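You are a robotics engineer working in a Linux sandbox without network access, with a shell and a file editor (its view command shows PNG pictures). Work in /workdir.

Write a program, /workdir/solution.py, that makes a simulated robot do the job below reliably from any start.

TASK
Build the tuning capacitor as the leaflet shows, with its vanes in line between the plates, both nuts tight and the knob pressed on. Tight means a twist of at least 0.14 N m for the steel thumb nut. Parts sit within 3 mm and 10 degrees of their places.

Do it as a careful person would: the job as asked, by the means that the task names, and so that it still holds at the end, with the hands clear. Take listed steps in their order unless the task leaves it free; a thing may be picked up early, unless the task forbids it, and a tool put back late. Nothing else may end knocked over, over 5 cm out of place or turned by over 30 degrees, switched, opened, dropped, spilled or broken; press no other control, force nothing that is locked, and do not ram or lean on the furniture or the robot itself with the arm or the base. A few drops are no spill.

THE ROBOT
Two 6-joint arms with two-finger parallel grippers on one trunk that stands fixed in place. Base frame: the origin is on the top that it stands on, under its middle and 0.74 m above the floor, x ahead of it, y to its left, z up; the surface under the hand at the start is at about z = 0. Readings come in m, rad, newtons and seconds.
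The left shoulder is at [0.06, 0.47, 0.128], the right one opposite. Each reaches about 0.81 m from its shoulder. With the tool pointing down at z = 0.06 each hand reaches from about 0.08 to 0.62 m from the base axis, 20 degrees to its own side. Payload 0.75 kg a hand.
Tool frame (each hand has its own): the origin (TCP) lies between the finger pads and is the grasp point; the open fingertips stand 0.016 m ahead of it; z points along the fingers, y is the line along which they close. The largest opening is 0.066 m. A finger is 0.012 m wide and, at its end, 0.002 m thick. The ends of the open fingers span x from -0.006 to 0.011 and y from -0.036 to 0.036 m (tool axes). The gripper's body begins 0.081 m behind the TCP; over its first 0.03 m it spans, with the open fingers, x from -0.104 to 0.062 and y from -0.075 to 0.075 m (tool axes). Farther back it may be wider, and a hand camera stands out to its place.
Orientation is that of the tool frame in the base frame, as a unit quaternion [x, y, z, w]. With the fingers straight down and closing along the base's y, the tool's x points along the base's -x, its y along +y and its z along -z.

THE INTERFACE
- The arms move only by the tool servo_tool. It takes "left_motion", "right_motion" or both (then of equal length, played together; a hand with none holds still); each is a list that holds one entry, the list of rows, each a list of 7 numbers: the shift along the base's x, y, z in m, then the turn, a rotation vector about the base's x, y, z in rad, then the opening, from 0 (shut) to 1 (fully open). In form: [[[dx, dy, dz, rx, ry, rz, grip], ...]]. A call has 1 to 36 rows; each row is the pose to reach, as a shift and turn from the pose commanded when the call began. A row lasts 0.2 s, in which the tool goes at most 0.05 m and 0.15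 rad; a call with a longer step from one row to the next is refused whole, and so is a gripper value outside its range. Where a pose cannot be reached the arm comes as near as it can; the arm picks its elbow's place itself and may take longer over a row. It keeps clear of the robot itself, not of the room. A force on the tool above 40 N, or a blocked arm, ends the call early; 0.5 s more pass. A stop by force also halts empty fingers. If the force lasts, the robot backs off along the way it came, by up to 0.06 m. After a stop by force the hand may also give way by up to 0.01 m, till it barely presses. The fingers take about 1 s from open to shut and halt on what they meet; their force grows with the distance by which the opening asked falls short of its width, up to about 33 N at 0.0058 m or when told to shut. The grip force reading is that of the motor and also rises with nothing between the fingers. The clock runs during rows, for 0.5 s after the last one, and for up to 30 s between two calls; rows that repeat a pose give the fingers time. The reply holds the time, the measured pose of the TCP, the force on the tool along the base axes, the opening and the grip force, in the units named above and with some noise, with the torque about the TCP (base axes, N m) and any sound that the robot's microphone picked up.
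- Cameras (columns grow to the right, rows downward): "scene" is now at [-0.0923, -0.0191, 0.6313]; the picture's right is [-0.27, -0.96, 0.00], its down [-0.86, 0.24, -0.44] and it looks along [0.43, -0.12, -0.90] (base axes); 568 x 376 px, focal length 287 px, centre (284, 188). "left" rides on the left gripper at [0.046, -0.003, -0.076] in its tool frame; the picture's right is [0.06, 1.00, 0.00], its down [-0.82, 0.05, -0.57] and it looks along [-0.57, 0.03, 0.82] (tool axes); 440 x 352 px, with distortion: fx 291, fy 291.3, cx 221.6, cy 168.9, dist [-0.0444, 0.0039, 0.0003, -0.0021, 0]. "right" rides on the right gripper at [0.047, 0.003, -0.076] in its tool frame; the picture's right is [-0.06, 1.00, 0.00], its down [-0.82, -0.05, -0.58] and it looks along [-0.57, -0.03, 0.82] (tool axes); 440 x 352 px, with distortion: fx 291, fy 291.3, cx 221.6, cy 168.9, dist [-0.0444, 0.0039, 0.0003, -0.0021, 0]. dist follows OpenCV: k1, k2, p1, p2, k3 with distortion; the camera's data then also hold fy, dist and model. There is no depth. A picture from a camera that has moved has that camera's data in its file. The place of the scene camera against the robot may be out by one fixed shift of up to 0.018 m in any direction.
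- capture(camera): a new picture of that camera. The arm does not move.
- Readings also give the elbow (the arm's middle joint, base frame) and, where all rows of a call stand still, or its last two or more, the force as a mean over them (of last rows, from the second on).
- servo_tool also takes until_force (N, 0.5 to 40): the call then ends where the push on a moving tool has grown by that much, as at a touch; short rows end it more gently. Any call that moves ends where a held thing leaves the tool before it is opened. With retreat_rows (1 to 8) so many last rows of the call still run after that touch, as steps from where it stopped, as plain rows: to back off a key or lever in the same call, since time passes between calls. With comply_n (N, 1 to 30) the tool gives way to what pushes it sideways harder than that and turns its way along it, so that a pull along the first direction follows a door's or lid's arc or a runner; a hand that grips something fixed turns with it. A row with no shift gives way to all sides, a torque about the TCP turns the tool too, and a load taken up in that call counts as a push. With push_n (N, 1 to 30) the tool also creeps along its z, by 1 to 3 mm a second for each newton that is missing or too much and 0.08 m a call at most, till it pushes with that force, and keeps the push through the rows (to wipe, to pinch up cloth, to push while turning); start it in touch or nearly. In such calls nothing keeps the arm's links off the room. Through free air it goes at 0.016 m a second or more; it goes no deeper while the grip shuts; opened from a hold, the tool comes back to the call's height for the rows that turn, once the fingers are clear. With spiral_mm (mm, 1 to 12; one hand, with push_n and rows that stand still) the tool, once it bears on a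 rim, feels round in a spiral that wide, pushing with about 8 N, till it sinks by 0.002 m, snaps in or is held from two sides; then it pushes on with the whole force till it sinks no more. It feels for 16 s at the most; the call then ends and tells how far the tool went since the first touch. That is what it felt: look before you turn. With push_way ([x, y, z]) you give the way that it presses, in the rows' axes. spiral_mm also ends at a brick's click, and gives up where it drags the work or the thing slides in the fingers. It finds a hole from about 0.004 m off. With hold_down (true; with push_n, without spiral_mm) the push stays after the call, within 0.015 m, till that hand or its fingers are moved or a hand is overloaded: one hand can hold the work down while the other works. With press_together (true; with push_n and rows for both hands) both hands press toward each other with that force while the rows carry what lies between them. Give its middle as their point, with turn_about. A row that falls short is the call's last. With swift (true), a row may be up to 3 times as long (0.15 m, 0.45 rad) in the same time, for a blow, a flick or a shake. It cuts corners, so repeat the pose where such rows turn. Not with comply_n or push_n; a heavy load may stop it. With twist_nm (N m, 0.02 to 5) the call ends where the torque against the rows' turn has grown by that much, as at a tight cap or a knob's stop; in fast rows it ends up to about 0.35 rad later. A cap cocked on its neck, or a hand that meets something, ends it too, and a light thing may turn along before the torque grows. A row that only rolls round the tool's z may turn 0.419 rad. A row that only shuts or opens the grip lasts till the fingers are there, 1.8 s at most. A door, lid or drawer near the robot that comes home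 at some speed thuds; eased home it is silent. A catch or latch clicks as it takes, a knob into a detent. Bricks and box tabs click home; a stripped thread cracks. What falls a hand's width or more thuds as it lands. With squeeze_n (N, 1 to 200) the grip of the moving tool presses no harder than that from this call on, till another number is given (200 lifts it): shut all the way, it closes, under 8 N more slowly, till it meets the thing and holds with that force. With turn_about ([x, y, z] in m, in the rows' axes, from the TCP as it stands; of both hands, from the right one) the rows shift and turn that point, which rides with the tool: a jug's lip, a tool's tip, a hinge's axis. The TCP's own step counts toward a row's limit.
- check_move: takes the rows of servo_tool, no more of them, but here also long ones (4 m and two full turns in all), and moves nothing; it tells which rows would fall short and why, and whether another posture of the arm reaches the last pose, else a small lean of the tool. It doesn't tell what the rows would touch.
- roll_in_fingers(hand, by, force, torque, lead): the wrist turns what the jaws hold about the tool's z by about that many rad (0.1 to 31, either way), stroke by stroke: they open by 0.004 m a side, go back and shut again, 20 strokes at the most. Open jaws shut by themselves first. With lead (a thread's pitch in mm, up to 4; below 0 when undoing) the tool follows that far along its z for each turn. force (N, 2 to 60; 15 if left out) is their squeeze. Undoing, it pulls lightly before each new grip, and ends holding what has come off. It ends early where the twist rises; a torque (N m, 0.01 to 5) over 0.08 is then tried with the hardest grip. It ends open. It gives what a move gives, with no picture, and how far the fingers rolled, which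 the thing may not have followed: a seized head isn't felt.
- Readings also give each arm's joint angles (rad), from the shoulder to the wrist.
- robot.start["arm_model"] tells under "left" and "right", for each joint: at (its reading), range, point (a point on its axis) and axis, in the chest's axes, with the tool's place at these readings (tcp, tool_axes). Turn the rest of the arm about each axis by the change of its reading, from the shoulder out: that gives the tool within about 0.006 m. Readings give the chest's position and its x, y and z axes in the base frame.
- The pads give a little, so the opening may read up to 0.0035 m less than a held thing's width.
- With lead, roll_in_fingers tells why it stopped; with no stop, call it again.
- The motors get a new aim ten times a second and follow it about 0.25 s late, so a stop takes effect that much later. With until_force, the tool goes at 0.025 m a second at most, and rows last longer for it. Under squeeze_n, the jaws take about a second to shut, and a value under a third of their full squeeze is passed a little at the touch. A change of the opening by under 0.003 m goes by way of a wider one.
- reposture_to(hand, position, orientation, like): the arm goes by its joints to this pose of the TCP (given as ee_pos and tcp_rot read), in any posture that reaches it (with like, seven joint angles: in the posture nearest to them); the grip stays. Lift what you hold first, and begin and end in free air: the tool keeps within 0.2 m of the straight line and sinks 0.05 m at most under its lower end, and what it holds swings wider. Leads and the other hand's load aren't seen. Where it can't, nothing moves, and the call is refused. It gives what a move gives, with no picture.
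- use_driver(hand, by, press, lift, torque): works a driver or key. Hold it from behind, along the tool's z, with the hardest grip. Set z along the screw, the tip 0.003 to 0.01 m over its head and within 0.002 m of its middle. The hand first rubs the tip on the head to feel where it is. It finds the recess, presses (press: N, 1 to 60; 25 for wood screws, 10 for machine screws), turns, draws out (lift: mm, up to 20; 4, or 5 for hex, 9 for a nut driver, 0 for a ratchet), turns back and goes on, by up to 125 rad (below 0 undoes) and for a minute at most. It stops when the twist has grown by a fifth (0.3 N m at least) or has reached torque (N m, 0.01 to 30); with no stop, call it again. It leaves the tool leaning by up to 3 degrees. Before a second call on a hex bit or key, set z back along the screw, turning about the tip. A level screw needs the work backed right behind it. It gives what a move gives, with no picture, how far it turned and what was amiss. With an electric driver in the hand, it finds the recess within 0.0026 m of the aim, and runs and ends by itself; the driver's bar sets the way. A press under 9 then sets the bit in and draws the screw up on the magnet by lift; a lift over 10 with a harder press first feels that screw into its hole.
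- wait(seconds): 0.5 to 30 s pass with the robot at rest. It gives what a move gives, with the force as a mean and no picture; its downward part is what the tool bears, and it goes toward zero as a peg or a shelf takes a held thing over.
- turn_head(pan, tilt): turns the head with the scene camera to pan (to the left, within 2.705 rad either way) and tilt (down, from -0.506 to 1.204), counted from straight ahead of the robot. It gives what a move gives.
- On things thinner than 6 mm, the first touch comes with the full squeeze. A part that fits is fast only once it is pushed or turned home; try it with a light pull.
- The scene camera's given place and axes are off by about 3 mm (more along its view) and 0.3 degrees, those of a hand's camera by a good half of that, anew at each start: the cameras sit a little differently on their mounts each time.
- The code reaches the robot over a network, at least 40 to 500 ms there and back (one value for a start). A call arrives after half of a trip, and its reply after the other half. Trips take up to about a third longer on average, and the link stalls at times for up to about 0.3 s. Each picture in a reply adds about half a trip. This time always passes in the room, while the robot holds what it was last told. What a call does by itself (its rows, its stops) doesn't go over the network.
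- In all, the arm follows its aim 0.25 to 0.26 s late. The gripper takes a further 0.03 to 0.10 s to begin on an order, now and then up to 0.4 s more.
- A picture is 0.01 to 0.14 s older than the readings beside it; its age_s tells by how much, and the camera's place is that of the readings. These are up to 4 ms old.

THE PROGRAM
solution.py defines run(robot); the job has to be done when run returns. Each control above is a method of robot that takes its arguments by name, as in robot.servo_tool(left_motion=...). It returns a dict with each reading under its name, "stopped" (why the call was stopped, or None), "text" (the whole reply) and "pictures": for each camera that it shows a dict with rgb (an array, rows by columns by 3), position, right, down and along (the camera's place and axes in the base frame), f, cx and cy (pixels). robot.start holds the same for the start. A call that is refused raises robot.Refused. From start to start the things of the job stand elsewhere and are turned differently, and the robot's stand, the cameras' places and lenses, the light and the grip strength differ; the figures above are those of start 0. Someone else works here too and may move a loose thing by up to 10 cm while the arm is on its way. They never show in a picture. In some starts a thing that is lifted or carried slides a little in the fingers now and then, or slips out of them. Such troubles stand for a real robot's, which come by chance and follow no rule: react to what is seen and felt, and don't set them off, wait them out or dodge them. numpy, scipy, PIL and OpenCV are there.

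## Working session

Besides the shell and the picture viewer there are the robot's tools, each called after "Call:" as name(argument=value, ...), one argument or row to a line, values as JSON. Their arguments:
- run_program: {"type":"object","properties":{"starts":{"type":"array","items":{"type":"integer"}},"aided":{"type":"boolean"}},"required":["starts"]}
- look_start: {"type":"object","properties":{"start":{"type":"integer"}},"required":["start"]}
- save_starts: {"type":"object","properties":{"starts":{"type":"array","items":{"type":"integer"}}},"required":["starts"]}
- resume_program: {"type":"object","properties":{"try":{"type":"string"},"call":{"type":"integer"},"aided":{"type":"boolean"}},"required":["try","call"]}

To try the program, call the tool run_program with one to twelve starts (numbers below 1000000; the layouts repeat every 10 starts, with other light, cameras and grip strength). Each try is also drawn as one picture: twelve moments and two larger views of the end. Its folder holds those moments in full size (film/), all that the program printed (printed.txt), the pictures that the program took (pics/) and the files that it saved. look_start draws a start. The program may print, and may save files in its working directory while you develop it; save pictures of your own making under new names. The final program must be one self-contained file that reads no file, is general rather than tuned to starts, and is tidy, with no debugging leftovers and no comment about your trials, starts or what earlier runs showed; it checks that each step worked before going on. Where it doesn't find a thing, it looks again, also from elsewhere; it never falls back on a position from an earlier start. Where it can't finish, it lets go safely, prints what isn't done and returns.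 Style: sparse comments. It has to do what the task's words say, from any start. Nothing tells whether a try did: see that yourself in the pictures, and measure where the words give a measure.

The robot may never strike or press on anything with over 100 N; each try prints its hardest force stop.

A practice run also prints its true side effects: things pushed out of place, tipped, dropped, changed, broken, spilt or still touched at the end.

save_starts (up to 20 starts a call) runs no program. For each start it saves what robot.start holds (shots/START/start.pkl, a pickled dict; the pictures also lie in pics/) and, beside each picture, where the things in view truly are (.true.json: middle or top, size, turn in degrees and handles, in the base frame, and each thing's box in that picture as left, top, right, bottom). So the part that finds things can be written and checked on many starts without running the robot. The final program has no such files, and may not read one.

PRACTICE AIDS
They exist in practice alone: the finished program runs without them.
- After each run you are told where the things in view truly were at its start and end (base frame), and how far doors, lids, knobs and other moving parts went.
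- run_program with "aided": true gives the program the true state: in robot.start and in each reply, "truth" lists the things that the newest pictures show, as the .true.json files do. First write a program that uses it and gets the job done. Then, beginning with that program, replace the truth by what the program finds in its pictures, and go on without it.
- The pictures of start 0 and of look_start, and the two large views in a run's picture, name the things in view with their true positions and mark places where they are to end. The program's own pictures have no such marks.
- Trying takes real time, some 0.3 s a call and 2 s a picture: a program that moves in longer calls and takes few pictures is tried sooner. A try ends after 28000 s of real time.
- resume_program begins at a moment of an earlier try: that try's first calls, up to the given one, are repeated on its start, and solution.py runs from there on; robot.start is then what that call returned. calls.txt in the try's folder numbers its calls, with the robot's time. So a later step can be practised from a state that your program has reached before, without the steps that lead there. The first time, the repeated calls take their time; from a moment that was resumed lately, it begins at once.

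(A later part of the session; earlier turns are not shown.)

```bash
cd /workdir && ls && wc -l src/* dev/* && cat src/10_math.py src/20_vision.py
```

```text
dev
pics
runs
shots
solution.py
src
start0
    91 src/10_math.py
   337 src/20_vision.py
   243 src/30_arm.py
    67 src/40_parts.py
   274 src/50_world.py
   235 src/60_skills.py
    21 dev/an1.py
  1998 dev/an2.pkl
    27 dev/an2.py
    41 dev/an3.py
    32 dev/an4.py
    17 dev/an5.py
    39 dev/base0.py
     4 dev/build.py
    50 dev/exp1.py
    63 dev/exp2.py
    38 dev/exp3.py
    19 dev/exp4.py
    24 dev/geo1.py
   305 dev/geo2.pkl
    42 dev/geo2.py
    56 dev/geo3.py
    26 dev/geo4.py
    87 dev/hooks.py
    28 dev/kin0.py
  1247 dev/lib.py
    13 dev/mont.py
    64 dev/tools.py
   172 dev/vis0.py
  5660 total
"""Builds the tuning capacitor: shaft, plates, vanes, sleeves, end plate, nuts and knob."""
from functools import lru_cache

import cv2
import numpy as np
from scipy.spatial import ConvexHull
from scipy.spatial.transform import Rotation

MM = 1e-3
DEG = np.pi / 180


class Trouble(Exception):
    """A step could not be done."""


def unit(v):
    return v / np.maximum(np.linalg.norm(v, axis=-1, keepdims=True), 1e-12)


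def wrap(angle, period=2 * np.pi):
    return (angle + period / 2) % period - period / 2


def turn(vector):
    return cv2.Rodrigues(np.array(vector, float))[0]


def pose(R=np.eye(3), t=(0, 0, 0)):
    T = np.eye(4)
    T[:3, :3], T[:3, 3] = R, t
    return T


def shift(x=0.0, y=0.0, z=0.0):
    return pose(t=(x, y, z))


def spin(yaw):
    return pose(turn([0, 0, yaw]))


def pitch(angle):
    return pose(turn([0, angle, 0]))


def inv(T):
    return pose(T[:3, :3].T, -T[:3, :3].T @ T[:3, 3])


def act(T, points):
    return np.asarray(points) @ T[:3, :3].T + T[:3, 3]


def exp6(x):
    return pose(turn(x[3:]), x[:3])


def log6(T):
    return np.r_[T[:3, 3], Rotation.from_matrix(T[:3, :3]).as_rotvec()]


def gap(A, B):
    """Shift and turn, in the base's axes, that lead from pose A to pose B."""
    return np.r_[B[:3, 3] - A[:3, 3], Rotation.from_matrix(B[:3, :3] @ A[:3, :3].T).as_rotvec()]


def yaw_of(T):
    return np.arctan2(T[1, 0], T[0, 0])


def tilt_of(T):
    return np.arccos(np.clip(T[2, 2], -1, 1))


def spread(xy, z, tilt, yaw):
    """Covariance of a pose in its own axes, from deviations in mm and degrees."""
    xy, tilt = np.broadcast_to(xy, 2), np.broadcast_to(tilt, 2)
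    return np.diag(np.r_[xy * MM, z * MM, tilt * DEG, yaw * DEG] ** 2)


def apart(A, B):
    return np.linalg.norm(A[:2, 3] - B[:2, 3])


DOWN = pitch(np.pi)


def pointing_down(x, y, z, yaw=0.0, lean=0.0):
    """A tool pose whose camera looks along the yaw."""
    return shift(x, y, z) @ spin(yaw) @ pitch(-lean) @ DOWN


# ---------------------------------------------------------------- pictures and edge models

GREY = np.float32([0.33, 0.34, 0.33])


def contrast(D):
    grey = D @ GREY
    return np.sqrt(grey ** 2 + 3 * ((D - grey[..., None]) ** 2).sum(-1))


class View:
    """A picture with its lens, its camera's pose and a mask of what the robot does not hide."""

    def __init__(self, picture):
        self.rgb = np.ascontiguousarray(picture['rgb'])
        self.img = cv2.GaussianBlur(self.rgb.astype(np.float32), (0, 0), 0.6)
        self.h, self.w = self.rgb.shape[:2]
        self.f = np.array([picture['f'], picture.get('fy', picture['f'])])
        self.c = np.array([picture['cx'], picture['cy']]) - 0.5
        self.dist = np.array(picture.get('dist', np.zeros(5)), float)
        axes = np.c_[picture['right'], picture['down'], picture['along']]
        self.T = pose(Rotation.from_matrix(axes).as_matrix(), picture['position'])
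        self.free = np.ones((self.h, self.w), np.uint8)
        self.balance = np.ones(3, np.float32)
        self.maps = None

    def px(self, P):
        z = np.maximum(P[..., 2], 1e-3)
        x, y = np.clip(P[..., 0] / z, -2, 2), np.clip(P[..., 1] / z, -2, 2)
        k1, k2, p1, p2, k3 = self.dist
        r = x * x + y * y
        bent = [x * k + 2 * p1 * x * y + p2 * (r + 2 * x * x), y * k + p1 * (r + 2 * y * y) + 2 * p2 * x * y]
        return np.stack(bent, -1) * self.f + self.c

    def rays(self, uv):
        K = np.array([[self.f[0], 0, self.c[0]], [0, self.f[1], self.c[1]], [0, 0, 1]])
        n = cv2.undistortPoints(np.array(uv, float).reshape(-1, 1, 2), K, self.dist)[:, 0]
        return np.c_[n, np.ones(len(n))]

    def project(self, points):
        return self.px(act(inv(self.T), points))

    def on_level(self, uv, z):
        d = self.rays(uv) @ self.T[:3, :3].T
        return self.T[:3, 3] + d * ((z - self.T[2, 3]) / np.minimum(d[:, 2:], -1e-3))

    def sample(self, uv):
        uv = uv.astype(np.float32)
        return cv2.remap(self.img, uv[..., 0], uv[..., 1], cv2.INTER_CUBIC, borderMode=cv2.BORDER_REPLICATE)

    def sees(self, uv):
        u, v = np.rint(uv[..., 0]).astype(int), np.rint(uv[..., 1]).astype(int)
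        inside = (u > 1) & (u < self.w - 2) & (v > 1) & (v < self.h - 2)
        return inside & (self.free[v.clip(0, self.h - 1), u.clip(0, self.w - 1)] > 0)

    def hide(self, points, margin):
        """Masks the hull of these points (camera axes)."""
        hull = cv2.convexHull(np.rint(self.px(points)).astype(np.int32))
        cv2.fillConvexPoly(self.free, hull, 0)
        cv2.polylines(self.free, [hull], True, 0, 2 * margin + 1)
        self.maps = None

    def edge_maps(self):
        if self.maps is None:
            gx, gy = (cv2.Sobel(self.img, cv2.CV_32F, *k, scale=0.125) for k in ((1, 0), (0, 1)))
            slope = [contrast(gx * np.float32(np.cos(a)) + gy * np.float32(np.sin(a)))
                     for a in np.arange(8) * np.pi / 8]
            self.maps = []
            for k in range(8):
                m = (slope[k] - slope[k - 4]).clip(0)
                m = np.where(self.free > 0, m / (m + 5), 0.2).astype(np.float32)
                self.maps.append(np.pad(cv2.GaussianBlur(m, (0, 0), 1.0), 80, constant_values=0.2))
        return self.maps


def ring(x, y, r, n):
    a = (np.arange(n) + 0.5) * 2 * np.pi / n
    return np.c_[x + r * np.cos(a), y + r * np.sin(a)]


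def box(a, b, x=0.0, y=0.0):
    return [(x - a, y - b), (x + a, y - b), (x + a, y + b), (x - a, y + b)]


class Solid:
    """An upright convex prism (outline, anticlockwise) or cylinder (x, y, r), sizes in mm.

    use names the edges to look for: far top rim, crease of the top, base, sides, holes.
    """

    def __init__(self, shape, z0, z1, holes=(), use='tcbsh', step=2.5):
        self.shape = np.array(shape, float) * MM
        self.z0, self.z1, self.use, self.step = z0 * MM, z1 * MM, use, step * MM
        self.round = self.shape.ndim == 1
        self.poly = ring(*self.shape, 16) if self.round else self.shape
        self.out = unit((np.roll(self.poly, -1, 0) - self.poly)[:, ::-1] * [1, -1])
        self.rim = self.trace(self.shape)
        self.holes = [self.trace(np.array(h, float) * MM) for h in holes]
        self.normals = np.vstack([np.c_[self.out, np.zeros(len(self.out))], [0, 0, 1], [0, 0, -1]])
        self.offsets = np.r_[(self.out * self.poly).sum(1), self.z1, -self.z0]
        rim = self.rim[0][::2] if self.round else np.vstack([self.rim[0], self.poly])
        levels = np.linspace(self.z1, self.z0, int((self.z1 - self.z0) / 0.008) + 1)
        self.cloud = np.vstack([np.c_[rim, np.full(len(rim), z)] for z in levels])

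    def trace(self, shape):
        if shape.ndim == 1:
            p = ring(*shape, int(max(16, 2 * np.pi * shape[2] / self.step)))
            return p, unit(p - shape[:2])
        points, normals = [], []
        for a, b in zip(shape, np.roll(shape, -1, 0)):
            n = int(max(1, np.linalg.norm(b - a) / self.step + 0.37))
            points.append(a + (b - a) * ((np.arange(n) + 0.5) / n)[:, None])
            normals.append(np.tile(unit((b - a)[::-1] * [1, -1]), (n, 1)))
        return np.vstack(points), np.vstack(normals)

    def edges(self, eye):
        """Rows of point, tangent and whether that edge shows from the eye."""
        def level(p, n, z, on):
            return np.c_[p, np.full(len(p), z), -n[:, 1], n[:, 0], np.zeros(len(p)), on & np.ones(len(p), bool)]
        p, n = self.rim
        near = ((eye[:2] - p) * n).sum(1) > 0
        top, base = eye[2] > self.z1, eye[2] < self.z0
        rows = [level(p, n, self.z1, np.where(near, ('c' if top else 't') in self.use, top and 't' in self.use)),
                level(p, n, self.z0, (near | base) & ('b' in self.use))]
        rows += [level(p, n, self.z1, top and 'h' in self.use) for p, n in self.holes]
        if self.round:
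            d = eye[:2] - self.shape[:2]
            a = np.arctan2(d[1], d[0]) + np.array([-1, 1]) * np.arccos(min(1, self.shape[2] / np.linalg.norm(d)))
            sides, on = self.shape[:2] + self.shape[2] * np.c_[np.cos(a), np.sin(a)], np.ones(2, bool)
        else:
            facing = ((eye[:2] - self.poly) * self.out).sum(1) > 0
            sides, on = self.poly, facing != np.roll(facing, 1)
        k = int((self.z1 - self.z0) / self.step + 0.37)
        for z in self.z0 + (self.z1 - self.z0) * (np.arange(k) + 0.5) / max(k, 1):
            rows.append(np.c_[sides, np.tile([z, 0, 0, 1], (len(sides), 1)), on & ('s' in self.use)])
        return np.vstack(rows)

    def hides(self, P, eye, grow):
        a, b = P @ self.normals.T - self.offsets - grow, (eye - P) @ self.normals.T
        t = -a / np.where(np.abs(b) < 1e-12, 1e-12, b)
        return np.where(b < 0, t, 0).max(1).clip(0.005) < np.where(b >= 0, t, 1).min(1)

    def corners(self):
        return np.vstack([np.c_[self.poly, np.full(len(self.poly), z)] for z in (self.z0, self.z1)])


class Model:
    """Solids, each with its pose in the model's frame; blockers only hide edges."""

    def __init__(self, solids, blockers=()):
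        self.solids = [s if isinstance(s, tuple) else (s, np.eye(4)) for s in solids]
        self.blockers = list(blockers)

    def at(self, T):
        return [(s, T @ own) for s, own in self.solids]

    def behind(self, blockers):
        return Model(self.solids, self.blockers + blockers)

    def edges(self, eye):
        rows, owner = [], []
        for i, (s, T) in enumerate(self.solids):
            e = s.edges(act(inv(T), eye))
            rows.append(np.c_[act(T, e[:, :3]), e[:, 3:6] @ T[:3, :3].T, e[:, 6]])
            owner += [i] * len(e)
        E, owner = np.vstack(rows), np.array(owner)
        for i, (s, T) in enumerate(self.solids + self.blockers):
            test = np.flatnonzero((E[:, 6] > 0) & (owner != i))
            back = inv(T)
            grow = 0.25 * MM if i < len(self.solids) else 1.2 * MM
            E[test[s.hides(act(back, E[test, :3]), act(back, eye), grow)], 6] = 0
        return E

    def corners(self):
        return np.vstack([act(T, s.corners()) for s, T in self.solids])


def shown_edges(model, T):
    E = model.edges(inv(T)[:3, 3])
    return E[E[:, 6] > 0]


def across(view, T, E):
    """Pixels of edge points and the unit normals there; T takes the model into the camera's axes."""
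    P = act(T, E[:, :3])
    uv = view.px(P)
    along = unit(view.px(P + 1e-4 * E[:, 3:6] @ T[:3, :3].T) - uv)
    return uv, along[:, ::-1] * [1, -1], view.sees(uv) & (P[:, 2] > 0.02)


def find_edges(view, uv, normal, reach):
    steps = np.arange(-reach - 1.5, reach + 1.51, 0.5)
    line = uv[:, None] + steps[None, :, None] * normal[:, None]
    colours = sum(view.sample(line + k * normal[:, None, ::-1] * [1, -1]) for k in (-1, 0, 1)) / 3
    M, steps = contrast(colours[:, 2:] - colours[:, :-2]), steps[1:-1]
    peak = np.zeros_like(M, bool)
    peak[:, 1:-1] = (M[:, 1:-1] >= M[:, :-2]) & (M[:, 1:-1] > M[:, 2:])
    merit = np.where(peak, np.sqrt(M) * np.exp(-0.5 * (steps / reach) ** 2), 0)
    i, k = merit.argmax(1).clip(1, len(steps) - 2), np.arange(len(uv))
    a, b, c = M[k, i - 1], M[k, i], M[k, i + 1]
    found = uv + (steps[i] + (0.25 * (a - c) / np.minimum(a - 2 * b + c, -1e-6)).clip(-1, 1))[:, None] * normal
    return found, ((merit[k, i] > 0) & (b > 2.0) & view.sees(found)) * np.minimum(1, b / 8)


class Fit:
    """Pose of a model in the camera's axes, its covariance, and how well the edges agree."""

    def __init__(self, T, cov, score=0.0, count=0, cost=0.0):
        self.T, self.cov, self.score, self.count, self.cost = T, cov, score, count, cost


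def fit(view, model, prior, cov, start=None, reaches=(4, 3, 2, 1.5)):
    T = prior if start is None else start
    W = np.linalg.inv(cov)
    nudges = [exp6(d) for d in 1e-5 * np.eye(6)]
    for reach in reaches:
        E = shown_edges(model, T)
        uv, normal, seen = across(view, T, E)
        if seen.sum() < 6:
            return Fit(prior, cov)
        P, normal = E[seen, :3], normal[seen]
        found, weight = find_edges(view, uv[seen], normal, reach)
        J = np.stack([((view.px(act(T @ d, P)) - uv[seen]) * normal).sum(1) / 1e-5 for d in nudges], 1)
        for _ in range(3):
            miss = ((found - view.px(act(T, P))) * normal).sum(1)
            u = weight / (1 + (miss / max(0.35, reach / 4)) ** 2) / (0.3 + len(P) / 400)
            H = (J.T * u) @ J + W
            T = T @ exp6(np.linalg.solve(H, J.T @ (u * miss) - W @ log6(inv(prior) @ T)))
    moved = log6(inv(prior) @ T)
    return Fit(T, np.linalg.inv(H), (weight * (np.abs(miss) < 0.8)).mean(), len(P), moved @ W @ moved)


def slide(view, model, T, reach):
    """The shift in the picture, within reach, that suits the model's edges best, and its merit."""
    E = shown_edges(model, T)
    uv, normal, seen = across(view, T, E)
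    if seen.sum() < 6:
        return uv[:1].reshape(-1, 2).sum(0), np.zeros(2), 0.0
    bins = np.rint(np.arctan2(normal[:, 1], normal[:, 0]) * 8 / np.pi).astype(int) % 8
    maps, total = view.edge_maps(), np.zeros((2 * reach + 1,) * 2, np.float32)
    for (x, y), k in zip(np.rint(uv[seen]).astype(int) + 80, bins[seen]):
        total += maps[k][y - reach:y + reach + 1, x - reach:x + reach + 1]
    y, x = np.unravel_index(total.argmax(), total.shape)
    return np.median(uv[seen], 0), np.array([x - reach, y - reach]), total.max() / (seen.sum() + 5)


def search(view, model, prior, cov, reach, trials=(np.eye(4),), keep=2):
    """Fits a model that may lie some pixels off the prior, or turned as in one of the trials."""
    starts = []
    for trial in trials:
        T = prior @ trial
        middle, step, merit = slide(view, model, T, reach)
        if merit > 0:
            P = act(T, shown_edges(model, T)[:, :3])
            anchor = act(inv(T), P[np.argmin(np.linalg.norm(view.px(P) - middle, axis=1))])
            here = view.px(act(T, anchor))
            J = np.stack([(view.px(act(T @ exp6(d), anchor)) - here) / 1e-5 for d in 1e-5 * np.eye(6)], 1)
            starts.append((merit, T @ exp6(cov @ J.T @ np.linalg.solve(J @ cov @ J.T + 0.1 * np.eye(2), step))))
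    starts = [T for _, T in sorted(starts, key=lambda s: -s[0])[:keep]]
    fits = [fit(view, model, prior, cov, T, (5, 3, 2, 1.5, 1.5)) for T in starts + [prior]]
    return max(fits, key=lambda f: f.score * f.count / (f.count + 10) - 0.002 * f.cost)


def scan(view, kind, z, centre, size, step):
    """The best places for a part that rests at this height in a square: rows of merit, x, y and yaw."""
    half, rim = int(size / 2 / step) + 1, int(kind.radius / step) + 2
    axis = np.arange(-half - rim, half + rim + 1) * step
    grid = np.stack(np.meshgrid(axis + centre[0], axis + centre[1], [0.0], indexing='ij'), -1)[:, :, 0]
    maps, pixels, warped = view.edge_maps(), {}, {}
    best, best_yaw = np.zeros((2, 2 * half + 1, 2 * half + 1), np.float32)
    for yaw in kind.yaws(1.6 * step):
        T = inv(view.T) @ shift(*centre, z) @ spin(yaw)
        E = shown_edges(kind.standing, T)
        E = E[::len(E) // 70 + 1]
        normal = across(view, T, E)[1]
        bins = np.rint(np.arctan2(normal[:, 1], normal[:, 0]) * 8 / np.pi).astype(int) % 8
        total = np.zeros_like(best)
        for (i, j, level), k in zip(np.rint(act(spin(yaw), E[:, :3]) / step).astype(int).tolist(), bins):
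            if level not in pixels:
                pixels[level] = (view.project(grid + [0, 0, z + level * step]) + 80).astype(np.float32)
            if (level, k) not in warped:
                warped[level, k] = cv2.remap(maps[k], pixels[level], None, cv2.INTER_LINEAR, borderValue=0.2)
            total += warped[level, k][rim + i:rim + i + 2 * half + 1, rim + j:rim + j + 2 * half + 1]
        total /= len(E)
        best_yaw[total > best] = yaw
        best = np.maximum(best, total)
    i, j = np.nonzero(best >= cv2.dilate(best, np.ones((9, 9), np.uint8)))
    rows = np.c_[best[i, j], grid[i + rim, j + rim, :2], best_yaw[i, j]]
    return rows[np.argsort(-rows[:, 0])[:3]]


def tinted(view, tint):
    """Mask of the pixels whose hue and saturation lie within these bounds."""
    hue, saturation, value = cv2.split(cv2.cvtColor(view.img * view.balance / 255, cv2.COLOR_RGB2HSV))
    inside = (hue > tint[0]) & (hue < tint[1]) & (saturation > tint[2]) & (saturation < tint[3])
    return (inside & (value > 0.08) & (view.free > 0)).astype(np.uint8)


def blobs(view, tint, z, least, most):
    """Where patches of this tint lie, if they are at height z and their area in square mm suits."""
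    mask = cv2.morphologyEx(tinted(view, tint), cv2.MORPH_CLOSE, np.ones((3, 3), np.uint8))
    if least > 100:
        mask = cv2.morphologyEx(mask, cv2.MORPH_OPEN, np.ones((2, 2), np.uint8))
    count, _, stats, middles = cv2.connectedComponentsWithStats(mask)
    if count < 2:
        return np.zeros((0, 3))
    places = view.on_level(middles[1:], z)
    area = stats[1:, 4] * (act(inv(view.T), places)[:, 2] / view.f[0] / MM) ** 2
    return places[(area > least) & (area < most)]


class Fingers:
    """Three edges of each finger, in the tool's axes."""
    LINES = [((8.2, 1.96, 16), (18.92, 25.29, -37.48), 25, 0.08, 0.9),
             ((4.97, -0.35, 16), (-4.99, 0.17, 16), 8, 0.2, 0.85),
             ((-1.6, -0.16, 16), (-23.8, 6.07, -45), 30, 0.05, 0.9)]
    HULLS = [[(7.6, 0, 16.5), (8.2, 2, 16.2), (-3, 0, 16.8), (19, 25.3, -37.5), (20, 5, -41), (-26, 6.7, -51),
              (-26, 60, -51), (10, 60, -45)],
             [(22, 6, -43), (22, 60, -43), (0, 7, -66), (0, 60, -66)]]

    def __init__(self, width):
        self.half = np.array([0, width / 2, 0])

    def edges(self, eye):
        rows = []
        for side in ([1, 1, 1], [1, -1, 1]):
            for a, b, n, t0, t1 in self.LINES:
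                a, b = np.array(a) * MM, np.array(b) * MM
                P = (a + (b - a) * np.linspace(t0, t1, n)[:, None] + self.half) * side
                rows.append(np.c_[P, np.tile(unit((b - a) * side), (n, 1)), np.ones(n)])
        return np.vstack(rows)

    def hulls(self):
        return [(np.array(h) * MM + self.half) * side for side in ([1, 1, 1], [1, -1, 1]) for h in self.HULLS]
```

```bash
cd /workdir && cat src/30_arm.py src/40_parts.py
```

```text
# ---------------------------------------------------------------- arms

JOINTS = [0, 1, 3, 4, 5, 6]
FRICTION = np.array([2.5, 16.0, 8.5, 2.5, 3.8, 2.5]) * 1e-3
SCATTER = np.array([1.0, 2.0, 3.0, 1.5, 2.5, 1.5]) * 1e-3
FULL_OPEN = 0.066
TIPS = shift(2 * MM, 0, 16.5 * MM)


class Chain:
    """Kinematics of one arm as its motors read it."""

    def __init__(self, model, chest):
        self.q0 = np.array(model['at'])[JOINTS]
        self.limits = np.array(model['range'])[JOINTS]
        self.points = act(chest, np.array(model['point'])[JOINTS])
        self.axes = unit(np.array(model['axis'])[JOINTS]) @ chest[:3, :3].T
        self.tip = chest @ pose(Rotation.from_matrix(np.array(model['tool_axes']).T).as_matrix(), model['tcp'])

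    def links(self, q):
        R, t, axes, points = np.eye(3), np.zeros(3), [], []
        for axis, point, angle in zip(self.axes, self.points, q - self.q0):
            axes.append(R @ axis)
            points.append(R @ point + t)
            E = turn(axis * angle)
            R, t = R @ E, t + R @ (point - E @ point)
        return pose(R, t) @ self.tip, np.array(axes), np.array(points)

    def forward(self, q):
        return self.links(q)[0]

    def jacobian(self, q):
        T, axes, points = self.links(q)
        return T, np.vstack([np.cross(axes, T[:3, 3] - points).T, axes.T])

    def inverse(self, goal, q):
        q = np.array(q, float)
        for _ in range(30):
            T, J = self.jacobian(q)
            miss = gap(T, goal)
            if np.abs(miss).max() < 1e-5:
                return q
            step = np.linalg.solve(J.T @ J + 1e-6 * np.eye(6), J.T @ miss)
            q += step * min(1, 0.5 / np.abs(step).max())
        return None


class Arm:
    """One arm: its calibration, its camera, and moves that make up for the joints' friction."""

    def __init__(self, robot, side):
        self.robot, self.side = robot, side
        start = robot.start
        self.chain = Chain(start['arm_model'][side], pose(np.array(start['chest axes']).T, start['chest position']))
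        self.shoulder = self.chain.points[1]
        self.read(start)
        self.aim = self.q.copy()
        self.grip = 1.0
        self.held = None
        self.balance = np.ones(3, np.float32)
        self.nominal = inv(self.chain.tip) @ View(start['pictures'][side]).T
        self.mount, self.looks = self.nominal, 0
        self.hand = inv(self.nominal)
        self.errors = np.zeros(15)

    def read(self, reply):
        q = np.array(reply[self.side + '_joint angles'])[JOINTS]
        T, J = self.chain.jacobian(q)
        miss = np.array(reply[self.side + '_ee_pos']) - T[:3, 3]
        self.q = q + np.linalg.solve(9 * J[:3].T @ J[:3] + np.eye(6), 9 * J[:3].T @ miss)
        self.width = reply[self.side + '_grip_width']
        self.reply = reply

    def bend(self, q, errors):
        """Joint offsets and sag under the arm's weight."""
        lever = self.chain.jacobian(q)[1][2]
        return errors[:6] + np.array([0, errors[6], errors[7], 0, errors[8], 0]) * lever

    def camera(self, q=None, errors=None):
        q, errors = self.q if q is None else q, self.errors if errors is None else errors
        return self.chain.forward(q + self.bend(q, errors)) @ exp6(errors[9:]) @ self.mount

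    def tool(self, q=None):
        return self.camera(q) @ self.hand

    def joints(self, tool, near=None):
        """Readings at which the tool truly has this pose, or None."""
        flange = tool @ inv(exp6(self.errors[9:]) @ self.mount @ self.hand)
        if near is None:
            away = tool[:3, 3] - self.shoulder
            heading = np.arctan2(away[1], away[0]) * np.sign(self.chain.axes[0, 2])
            roll = (np.arctan2(away[1], away[0]) - yaw_of(tool @ DOWN)) * np.sign(self.chain.axes[0, 2])
            seed = [heading, 0.3, 1.6, 0, 1.3, wrap(roll)]
        q = self.chain.inverse(flange, seed if near is None else near)
        if q is None:
            return None
        q = q - self.bend(q - self.errors[:6], self.errors)
        if near is None:
            q[5] = wrap(q[5])
        low, high = self.chain.limits.T
        return q if np.all((q > low + 0.05) & (q < high - 0.05)) and q[2] > 0.35 else None

    def rows(self, aims):
        origin = self.chain.forward(self.aim)
        return [[*gap(origin, self.chain.forward(aim)).tolist(), float(self.grip)] for aim in aims]

    def follow(self, path, grip=None, rest=0, contact=False, **options):
        """Plays a path of joint readings, each aim set beyond its joint's friction."""
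        self.grip = self.grip if grip is None else float(np.clip(grip / FULL_OPEN, 0, 1))
        before, last, lead, aims = self.q, self.q, np.zeros(6), []
        for q in path:
            moving = np.abs(q - last) > np.where(lead == 0, 0.5 * SCATTER, np.where((q - last) * lead > 0, 0, SCATTER))
            lead = np.where(moving, np.sign(q - last) * FRICTION, lead)
            aims = aims or [before + lead]
            last = np.where(moving, q, last)
            aims.append(last + lead)
        aims = aims or [before]
        aims += aims[-1:] * rest
        for first in range(0, len(aims), 36):
            chunk = aims[first:first + 36]
            self.read(self.robot.servo_tool(**{self.side + '_motion': [self.rows(chunk)]}, **options))
            self.aim = chunk[-1]
            if self.reply['stopped']:
                self.aim = self.q.copy()
                return False
        if not contact:
            late = np.where(lead == 0, 0, self.q - last)
            usual = late.clip(-3 * SCATTER, 3 * SCATTER)
            trust = min(0.9, 0.3 + np.linalg.norm((last - before)[:5]))
            self.aim = self.aim + trust * usual + 0.8 * (late - usual)
        return True

    def can(self, path):
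        """Whether the robot would follow this path without falling short."""
        picks = np.linspace(0, len(path) - 1, min(len(path), 30)).round().astype(int)
        rows = self.rows([path[i] for i in picks])
        return 'short' not in self.robot.check_move(**{self.side + '_motion': [rows]})['text']

    def line(self, goal, speed=0.2, start=None):
        """Joint path along which the tool goes straight to the goal and eases in."""
        start = self.q if start is None else start
        here = self.tool(start)
        way = gap(here, goal)
        end = self.joints(goal, start if np.linalg.norm(way[3:]) < 0.5 and np.linalg.norm(way[:3]) < 0.1 else None)
        if end is None:
            raise Trouble(f'the {self.side} arm cannot reach {goal[:3, 3].round(3)}')
        rows = max(np.linalg.norm(way[:3]) / min(0.032, 0.2 * speed), np.linalg.norm(way[3:]) / 0.11,
                   np.abs(end - start).max() / 0.11)
        steps = np.r_[0.5, np.ones(int(rows)), 0.5, 0.25] if rows > 0.6 else np.array([0.7, 0.3])
        path = []
        for t in np.cumsum(steps) / steps.sum():
            guess = start + t * (end - start)
            q = self.joints(pose(self.tool(guess)[:3, :3], here[:3, 3] + t * way[:3]), guess)
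            path.append(guess if q is None else q)
        return path

    def route(self, goals, speed=0.2):
        path = []
        for goal in goals:
            path += self.line(goal, speed, path[-1] if path else None)
        return path

    def move(self, *goals, speed=0.2, **options):
        return self.follow(self.route(goals, speed), **options)

    def miss(self, goal, points):
        """The largest sideways miss among these points of the tool."""
        return np.linalg.norm((act(self.tool(), points) - act(goal, points))[:, :2], axis=1).max()

    def settle(self, goal, points, within, tries=5):
        for _ in range(tries):
            if self.miss(goal, points) < within and abs(self.tool()[2, 3] - goal[2, 3]) < 1.5 * MM:
                break
            self.move(goal, speed=0.06)

    def jaws(self, width, **options):
        self.follow([], grip=width, **options)

    def look(self):
        view = View(self.robot.capture(camera=self.side)['pictures'][self.side])
        view.arm, view.width, view.balance = self, self.width, self.balance
        self.looks += 1
        change = log6(inv(self.nominal) @ inv(self.chain.forward(self.q)) @ view.T)
        if np.abs(change).max() < 4e-3:
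            self.nominal = self.nominal @ exp6(change / self.looks)
        q = self.chain.inverse(view.T @ inv(self.nominal), self.q)
        view.q = self.q = self.q if q is None else q
        view.T = self.camera(view.q)
        for hull in Fingers(self.width).hulls():
            view.hide(act(self.hand, hull), 3)
        return view

    def find_fingers(self, view):
        view.free[:] = 1
        view.maps = None
        found = search(view, Fingers(view.width), inv(self.nominal), spread(2, 2.5, 0.15, 0.15), 16)
        for hull in Fingers(view.width).hulls():
            view.hide(act(found.T, hull), 3)
        if found.score > 0.5:
            self.hand, self.mount = found.T, inv(found.T)
        return found.score > 0.5


def hand_hulls(width):
    """Convex pieces of the hand, in the tool's axes."""
    def slab(x0, x1, y0, y1, z):
        return [(x, y, z) for x in (x0, x1) for y in (y0, y1)]
    h = width / 2 / MM
    finger = np.array(slab(-3.5, 8, h, h + 2.2, 16.5) + slab(-28, 24, h + 5, h + 27, -42)
                      + slab(-30, 28, h + 6, h + 29, -58) + slab(-23, 20, h + 6, h + 29, -80))
    boxes = [(-28, 24, 78, -77, -110), (20, 62, 9, -73, -96), (-40, 30, 36, -86, -200), (-116, -40, 33, -95, -150)]
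    pieces = [finger, finger * [1, -1, 1]] + [slab(a, b, -y, y, z0) + slab(a, b, -y, y, z1) for a, b, y, z0, z1 in boxes]
    return [np.array(p) * MM for p in pieces]


@lru_cache(maxsize=None)
def hand_shape(millimetres):
    hulls = hand_hulls(millimetres * MM)
    return np.vstack(hulls), [np.unique(ConvexHull(h).equations.round(6), axis=0) for h in hulls]


class Room:
    """Known obstacles, as solids with their poses."""

    def __init__(self, solids):
        self.solids = [(s, inv(T)) for s, T in solids]
        self.cloud = np.vstack([act(T, s.cloud) for s, T in solids])
        self.known = {}

    def clearance(self, tool, width):
        corners, pieces = hand_shape(round(width / MM))
        corners = act(tool, corners)
        low = corners[corners[:, 2] < 0.15]
        least = min(0.03, corners[:, 2].min())
        for s, back in self.solids if len(low) else ():
            least = min(least, (act(back, low) @ s.normals.T - s.offsets).max(1).min())
        cloud = act(inv(tool), self.cloud[self.cloud[:, 2] > corners[:, 2].min() - 0.03])
        cloud = cloud[np.linalg.norm(cloud[:, :2], axis=1) < 0.2]
        for planes in pieces if len(cloud) else ():
            least = min(least, (cloud @ planes[:, :3].T + planes[:, 3]).max(1).min())
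        return least


# ---------------------------------------------------------------- the parts (sizes in mm, z from the underside)

class Kind:
    """A sort of part: its shape, the turn after which it looks alike, and where the fingers take it."""

    def __init__(self, name, solids, period=0.0, width=0, tips=0, grips=None, raised=(0,), extra=(), tint=None):
        self.name, self.period, self.width, self.tint = name, period, width * MM, tint
        self.upright = self
        self.model = Model(solids)
        self.standing = Model(list(solids) + list(extra))
        corners = self.standing.corners()
        self.radius, self.height = np.linalg.norm(corners[:, :2], axis=1).max(), corners[:, 2].max()
        self.raised = [z * MM for z in raised]
        grips = grips or [(0, 0, yaw) for yaw in np.arange(24) * 15]
        self.grips = [shift(x * MM, y * MM, tips * MM) @ spin(yaw * DEG) @ DOWN @ inv(TIPS) for x, y, yaw in grips]

    def yaws(self, step):
        count = int(self.period * self.radius / step) + 1
        return np.arange(count) * self.period / count


def mirrored(half):
    return [(x, -y) for x, y in half] + half[::-1]


BRASS, WOOD = (33, 58, 0.47, 1.0), (26, 36, 0.3, 0.56)
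POSTS = [(11, 56), (11, -56)]
BUSH = (-17, 0)
POST_TOP = 115 * MM
FOOT_BODY = [Solid(box(55, 85), 0, 14, use='tc', step=4), Solid((*BUSH, 11.8), 14, 27.8, [(*BUSH, 4.4)], step=2)]
FOOT_BODY += [Solid((*p, 8.4), 14, 27.9, step=2) for p in POSTS]
RODS = [Solid((*p, 2.85), 28, 113.6, use='s', step=3) for p in POSTS]
RODS += [Solid((*p, 2.0), 113.6, 114.6, use='t') for p in POSTS]
FOOT = Kind('foot', FOOT_BODY, 2 * np.pi, extra=RODS)
BOARD = Kind('board', [Solid(box(160, 290), 0, 9, use='tc', step=12)], np.pi)

HOLDER = Solid((0, 0, 11.9), 0, 21.2, use='cs')
SHAFT = Kind('shaft', [Solid((0, 0, 8.9), 21.5, 30.5, use='tcs', step=2), Solid(box(3.95, 3.95), 30.5, 76, use='s'),
                       Solid((0, 0, 3.75), 76, 116.2, use='s'), Solid((0, 0, 2.7), 116.2, 118, use='t'),
                       Solid((0, 0, 3.8), 0, 21.5, use='s')],
             np.pi / 2, 8, 60, [(0, 0, yaw) for yaw in (0, 90, 180, 270)],
             extra=[HOLDER], tint=WOOD)
PLATE = Kind('plate', [Solid(mirrored([(-15, 66), (10, 66), (28, 42)]), 0, 2, [(0, 56, 3.3), (0, -56, 3.3)], 'tch', 3)],
             2 * np.pi, 43, -3, [(6.5, y, yaw) for y in (33, -33) for yaw in (90, 270)], (10, 0))
END_PLATE = Kind('end plate', [Solid(mirrored([(-39, 12), (-8, 68), (19, 68)]), 0, 6,
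                                     [(0, 56, 4.1), (0, -56, 4.1), (-28, 0, 4.1)], 'tch', 3)],
                 2 * np.pi, 58, -2, [(-10, 0, 90), (-10, 0, 270)], (10, 0))
VANE = Kind('vane', [Solid([(45.8 * np.sin(a), -45.8 * np.cos(a)) for a in np.linspace(0, np.pi, 25)], 0, 2, (), 'tc', 4),
                     Solid((0, 0, 9.8), 2, 16, [box(4.4, 4.4)], 'tcsh', 2)], 2 * np.pi, 20, 5)
SLEEVE = Kind('sleeve', [Solid((0, 0, 6.85), 0, 13.9, [(0, 0, 3.7)], step=1.6)], 0, 14, 4, tint=BRASS)
NUT = Kind('nut', [Solid((0, 0, 10.6), 0, 14, [(0, 0, 3.6)], 'tcsh', 2)], 0, 22, 4)
KNOB = Kind('knob', [Solid((0, 0, 17.7), 0, 19.8, use='tsb', step=3), Solid((0, 0, 9.9), 22.5, 22.6, use='tc', step=2)],
            0, 36, 5)


def on_its_side(kind):
    solid = kind.model.solids[0][0]
    radius = solid.shape[2]
    lying = Kind('lying ' + kind.name, [(solid, shift(z=radius) @ pitch(np.pi / 2) @ shift(z=-solid.z1 / 2))],
                 np.pi, kind.width / MM, 0, [(0, 0, 0)], tint=kind.tint)
    lying.upright = kind
    return lying


LYING = {kind: on_its_side(kind) for kind in (SLEEVE, NUT)}
```

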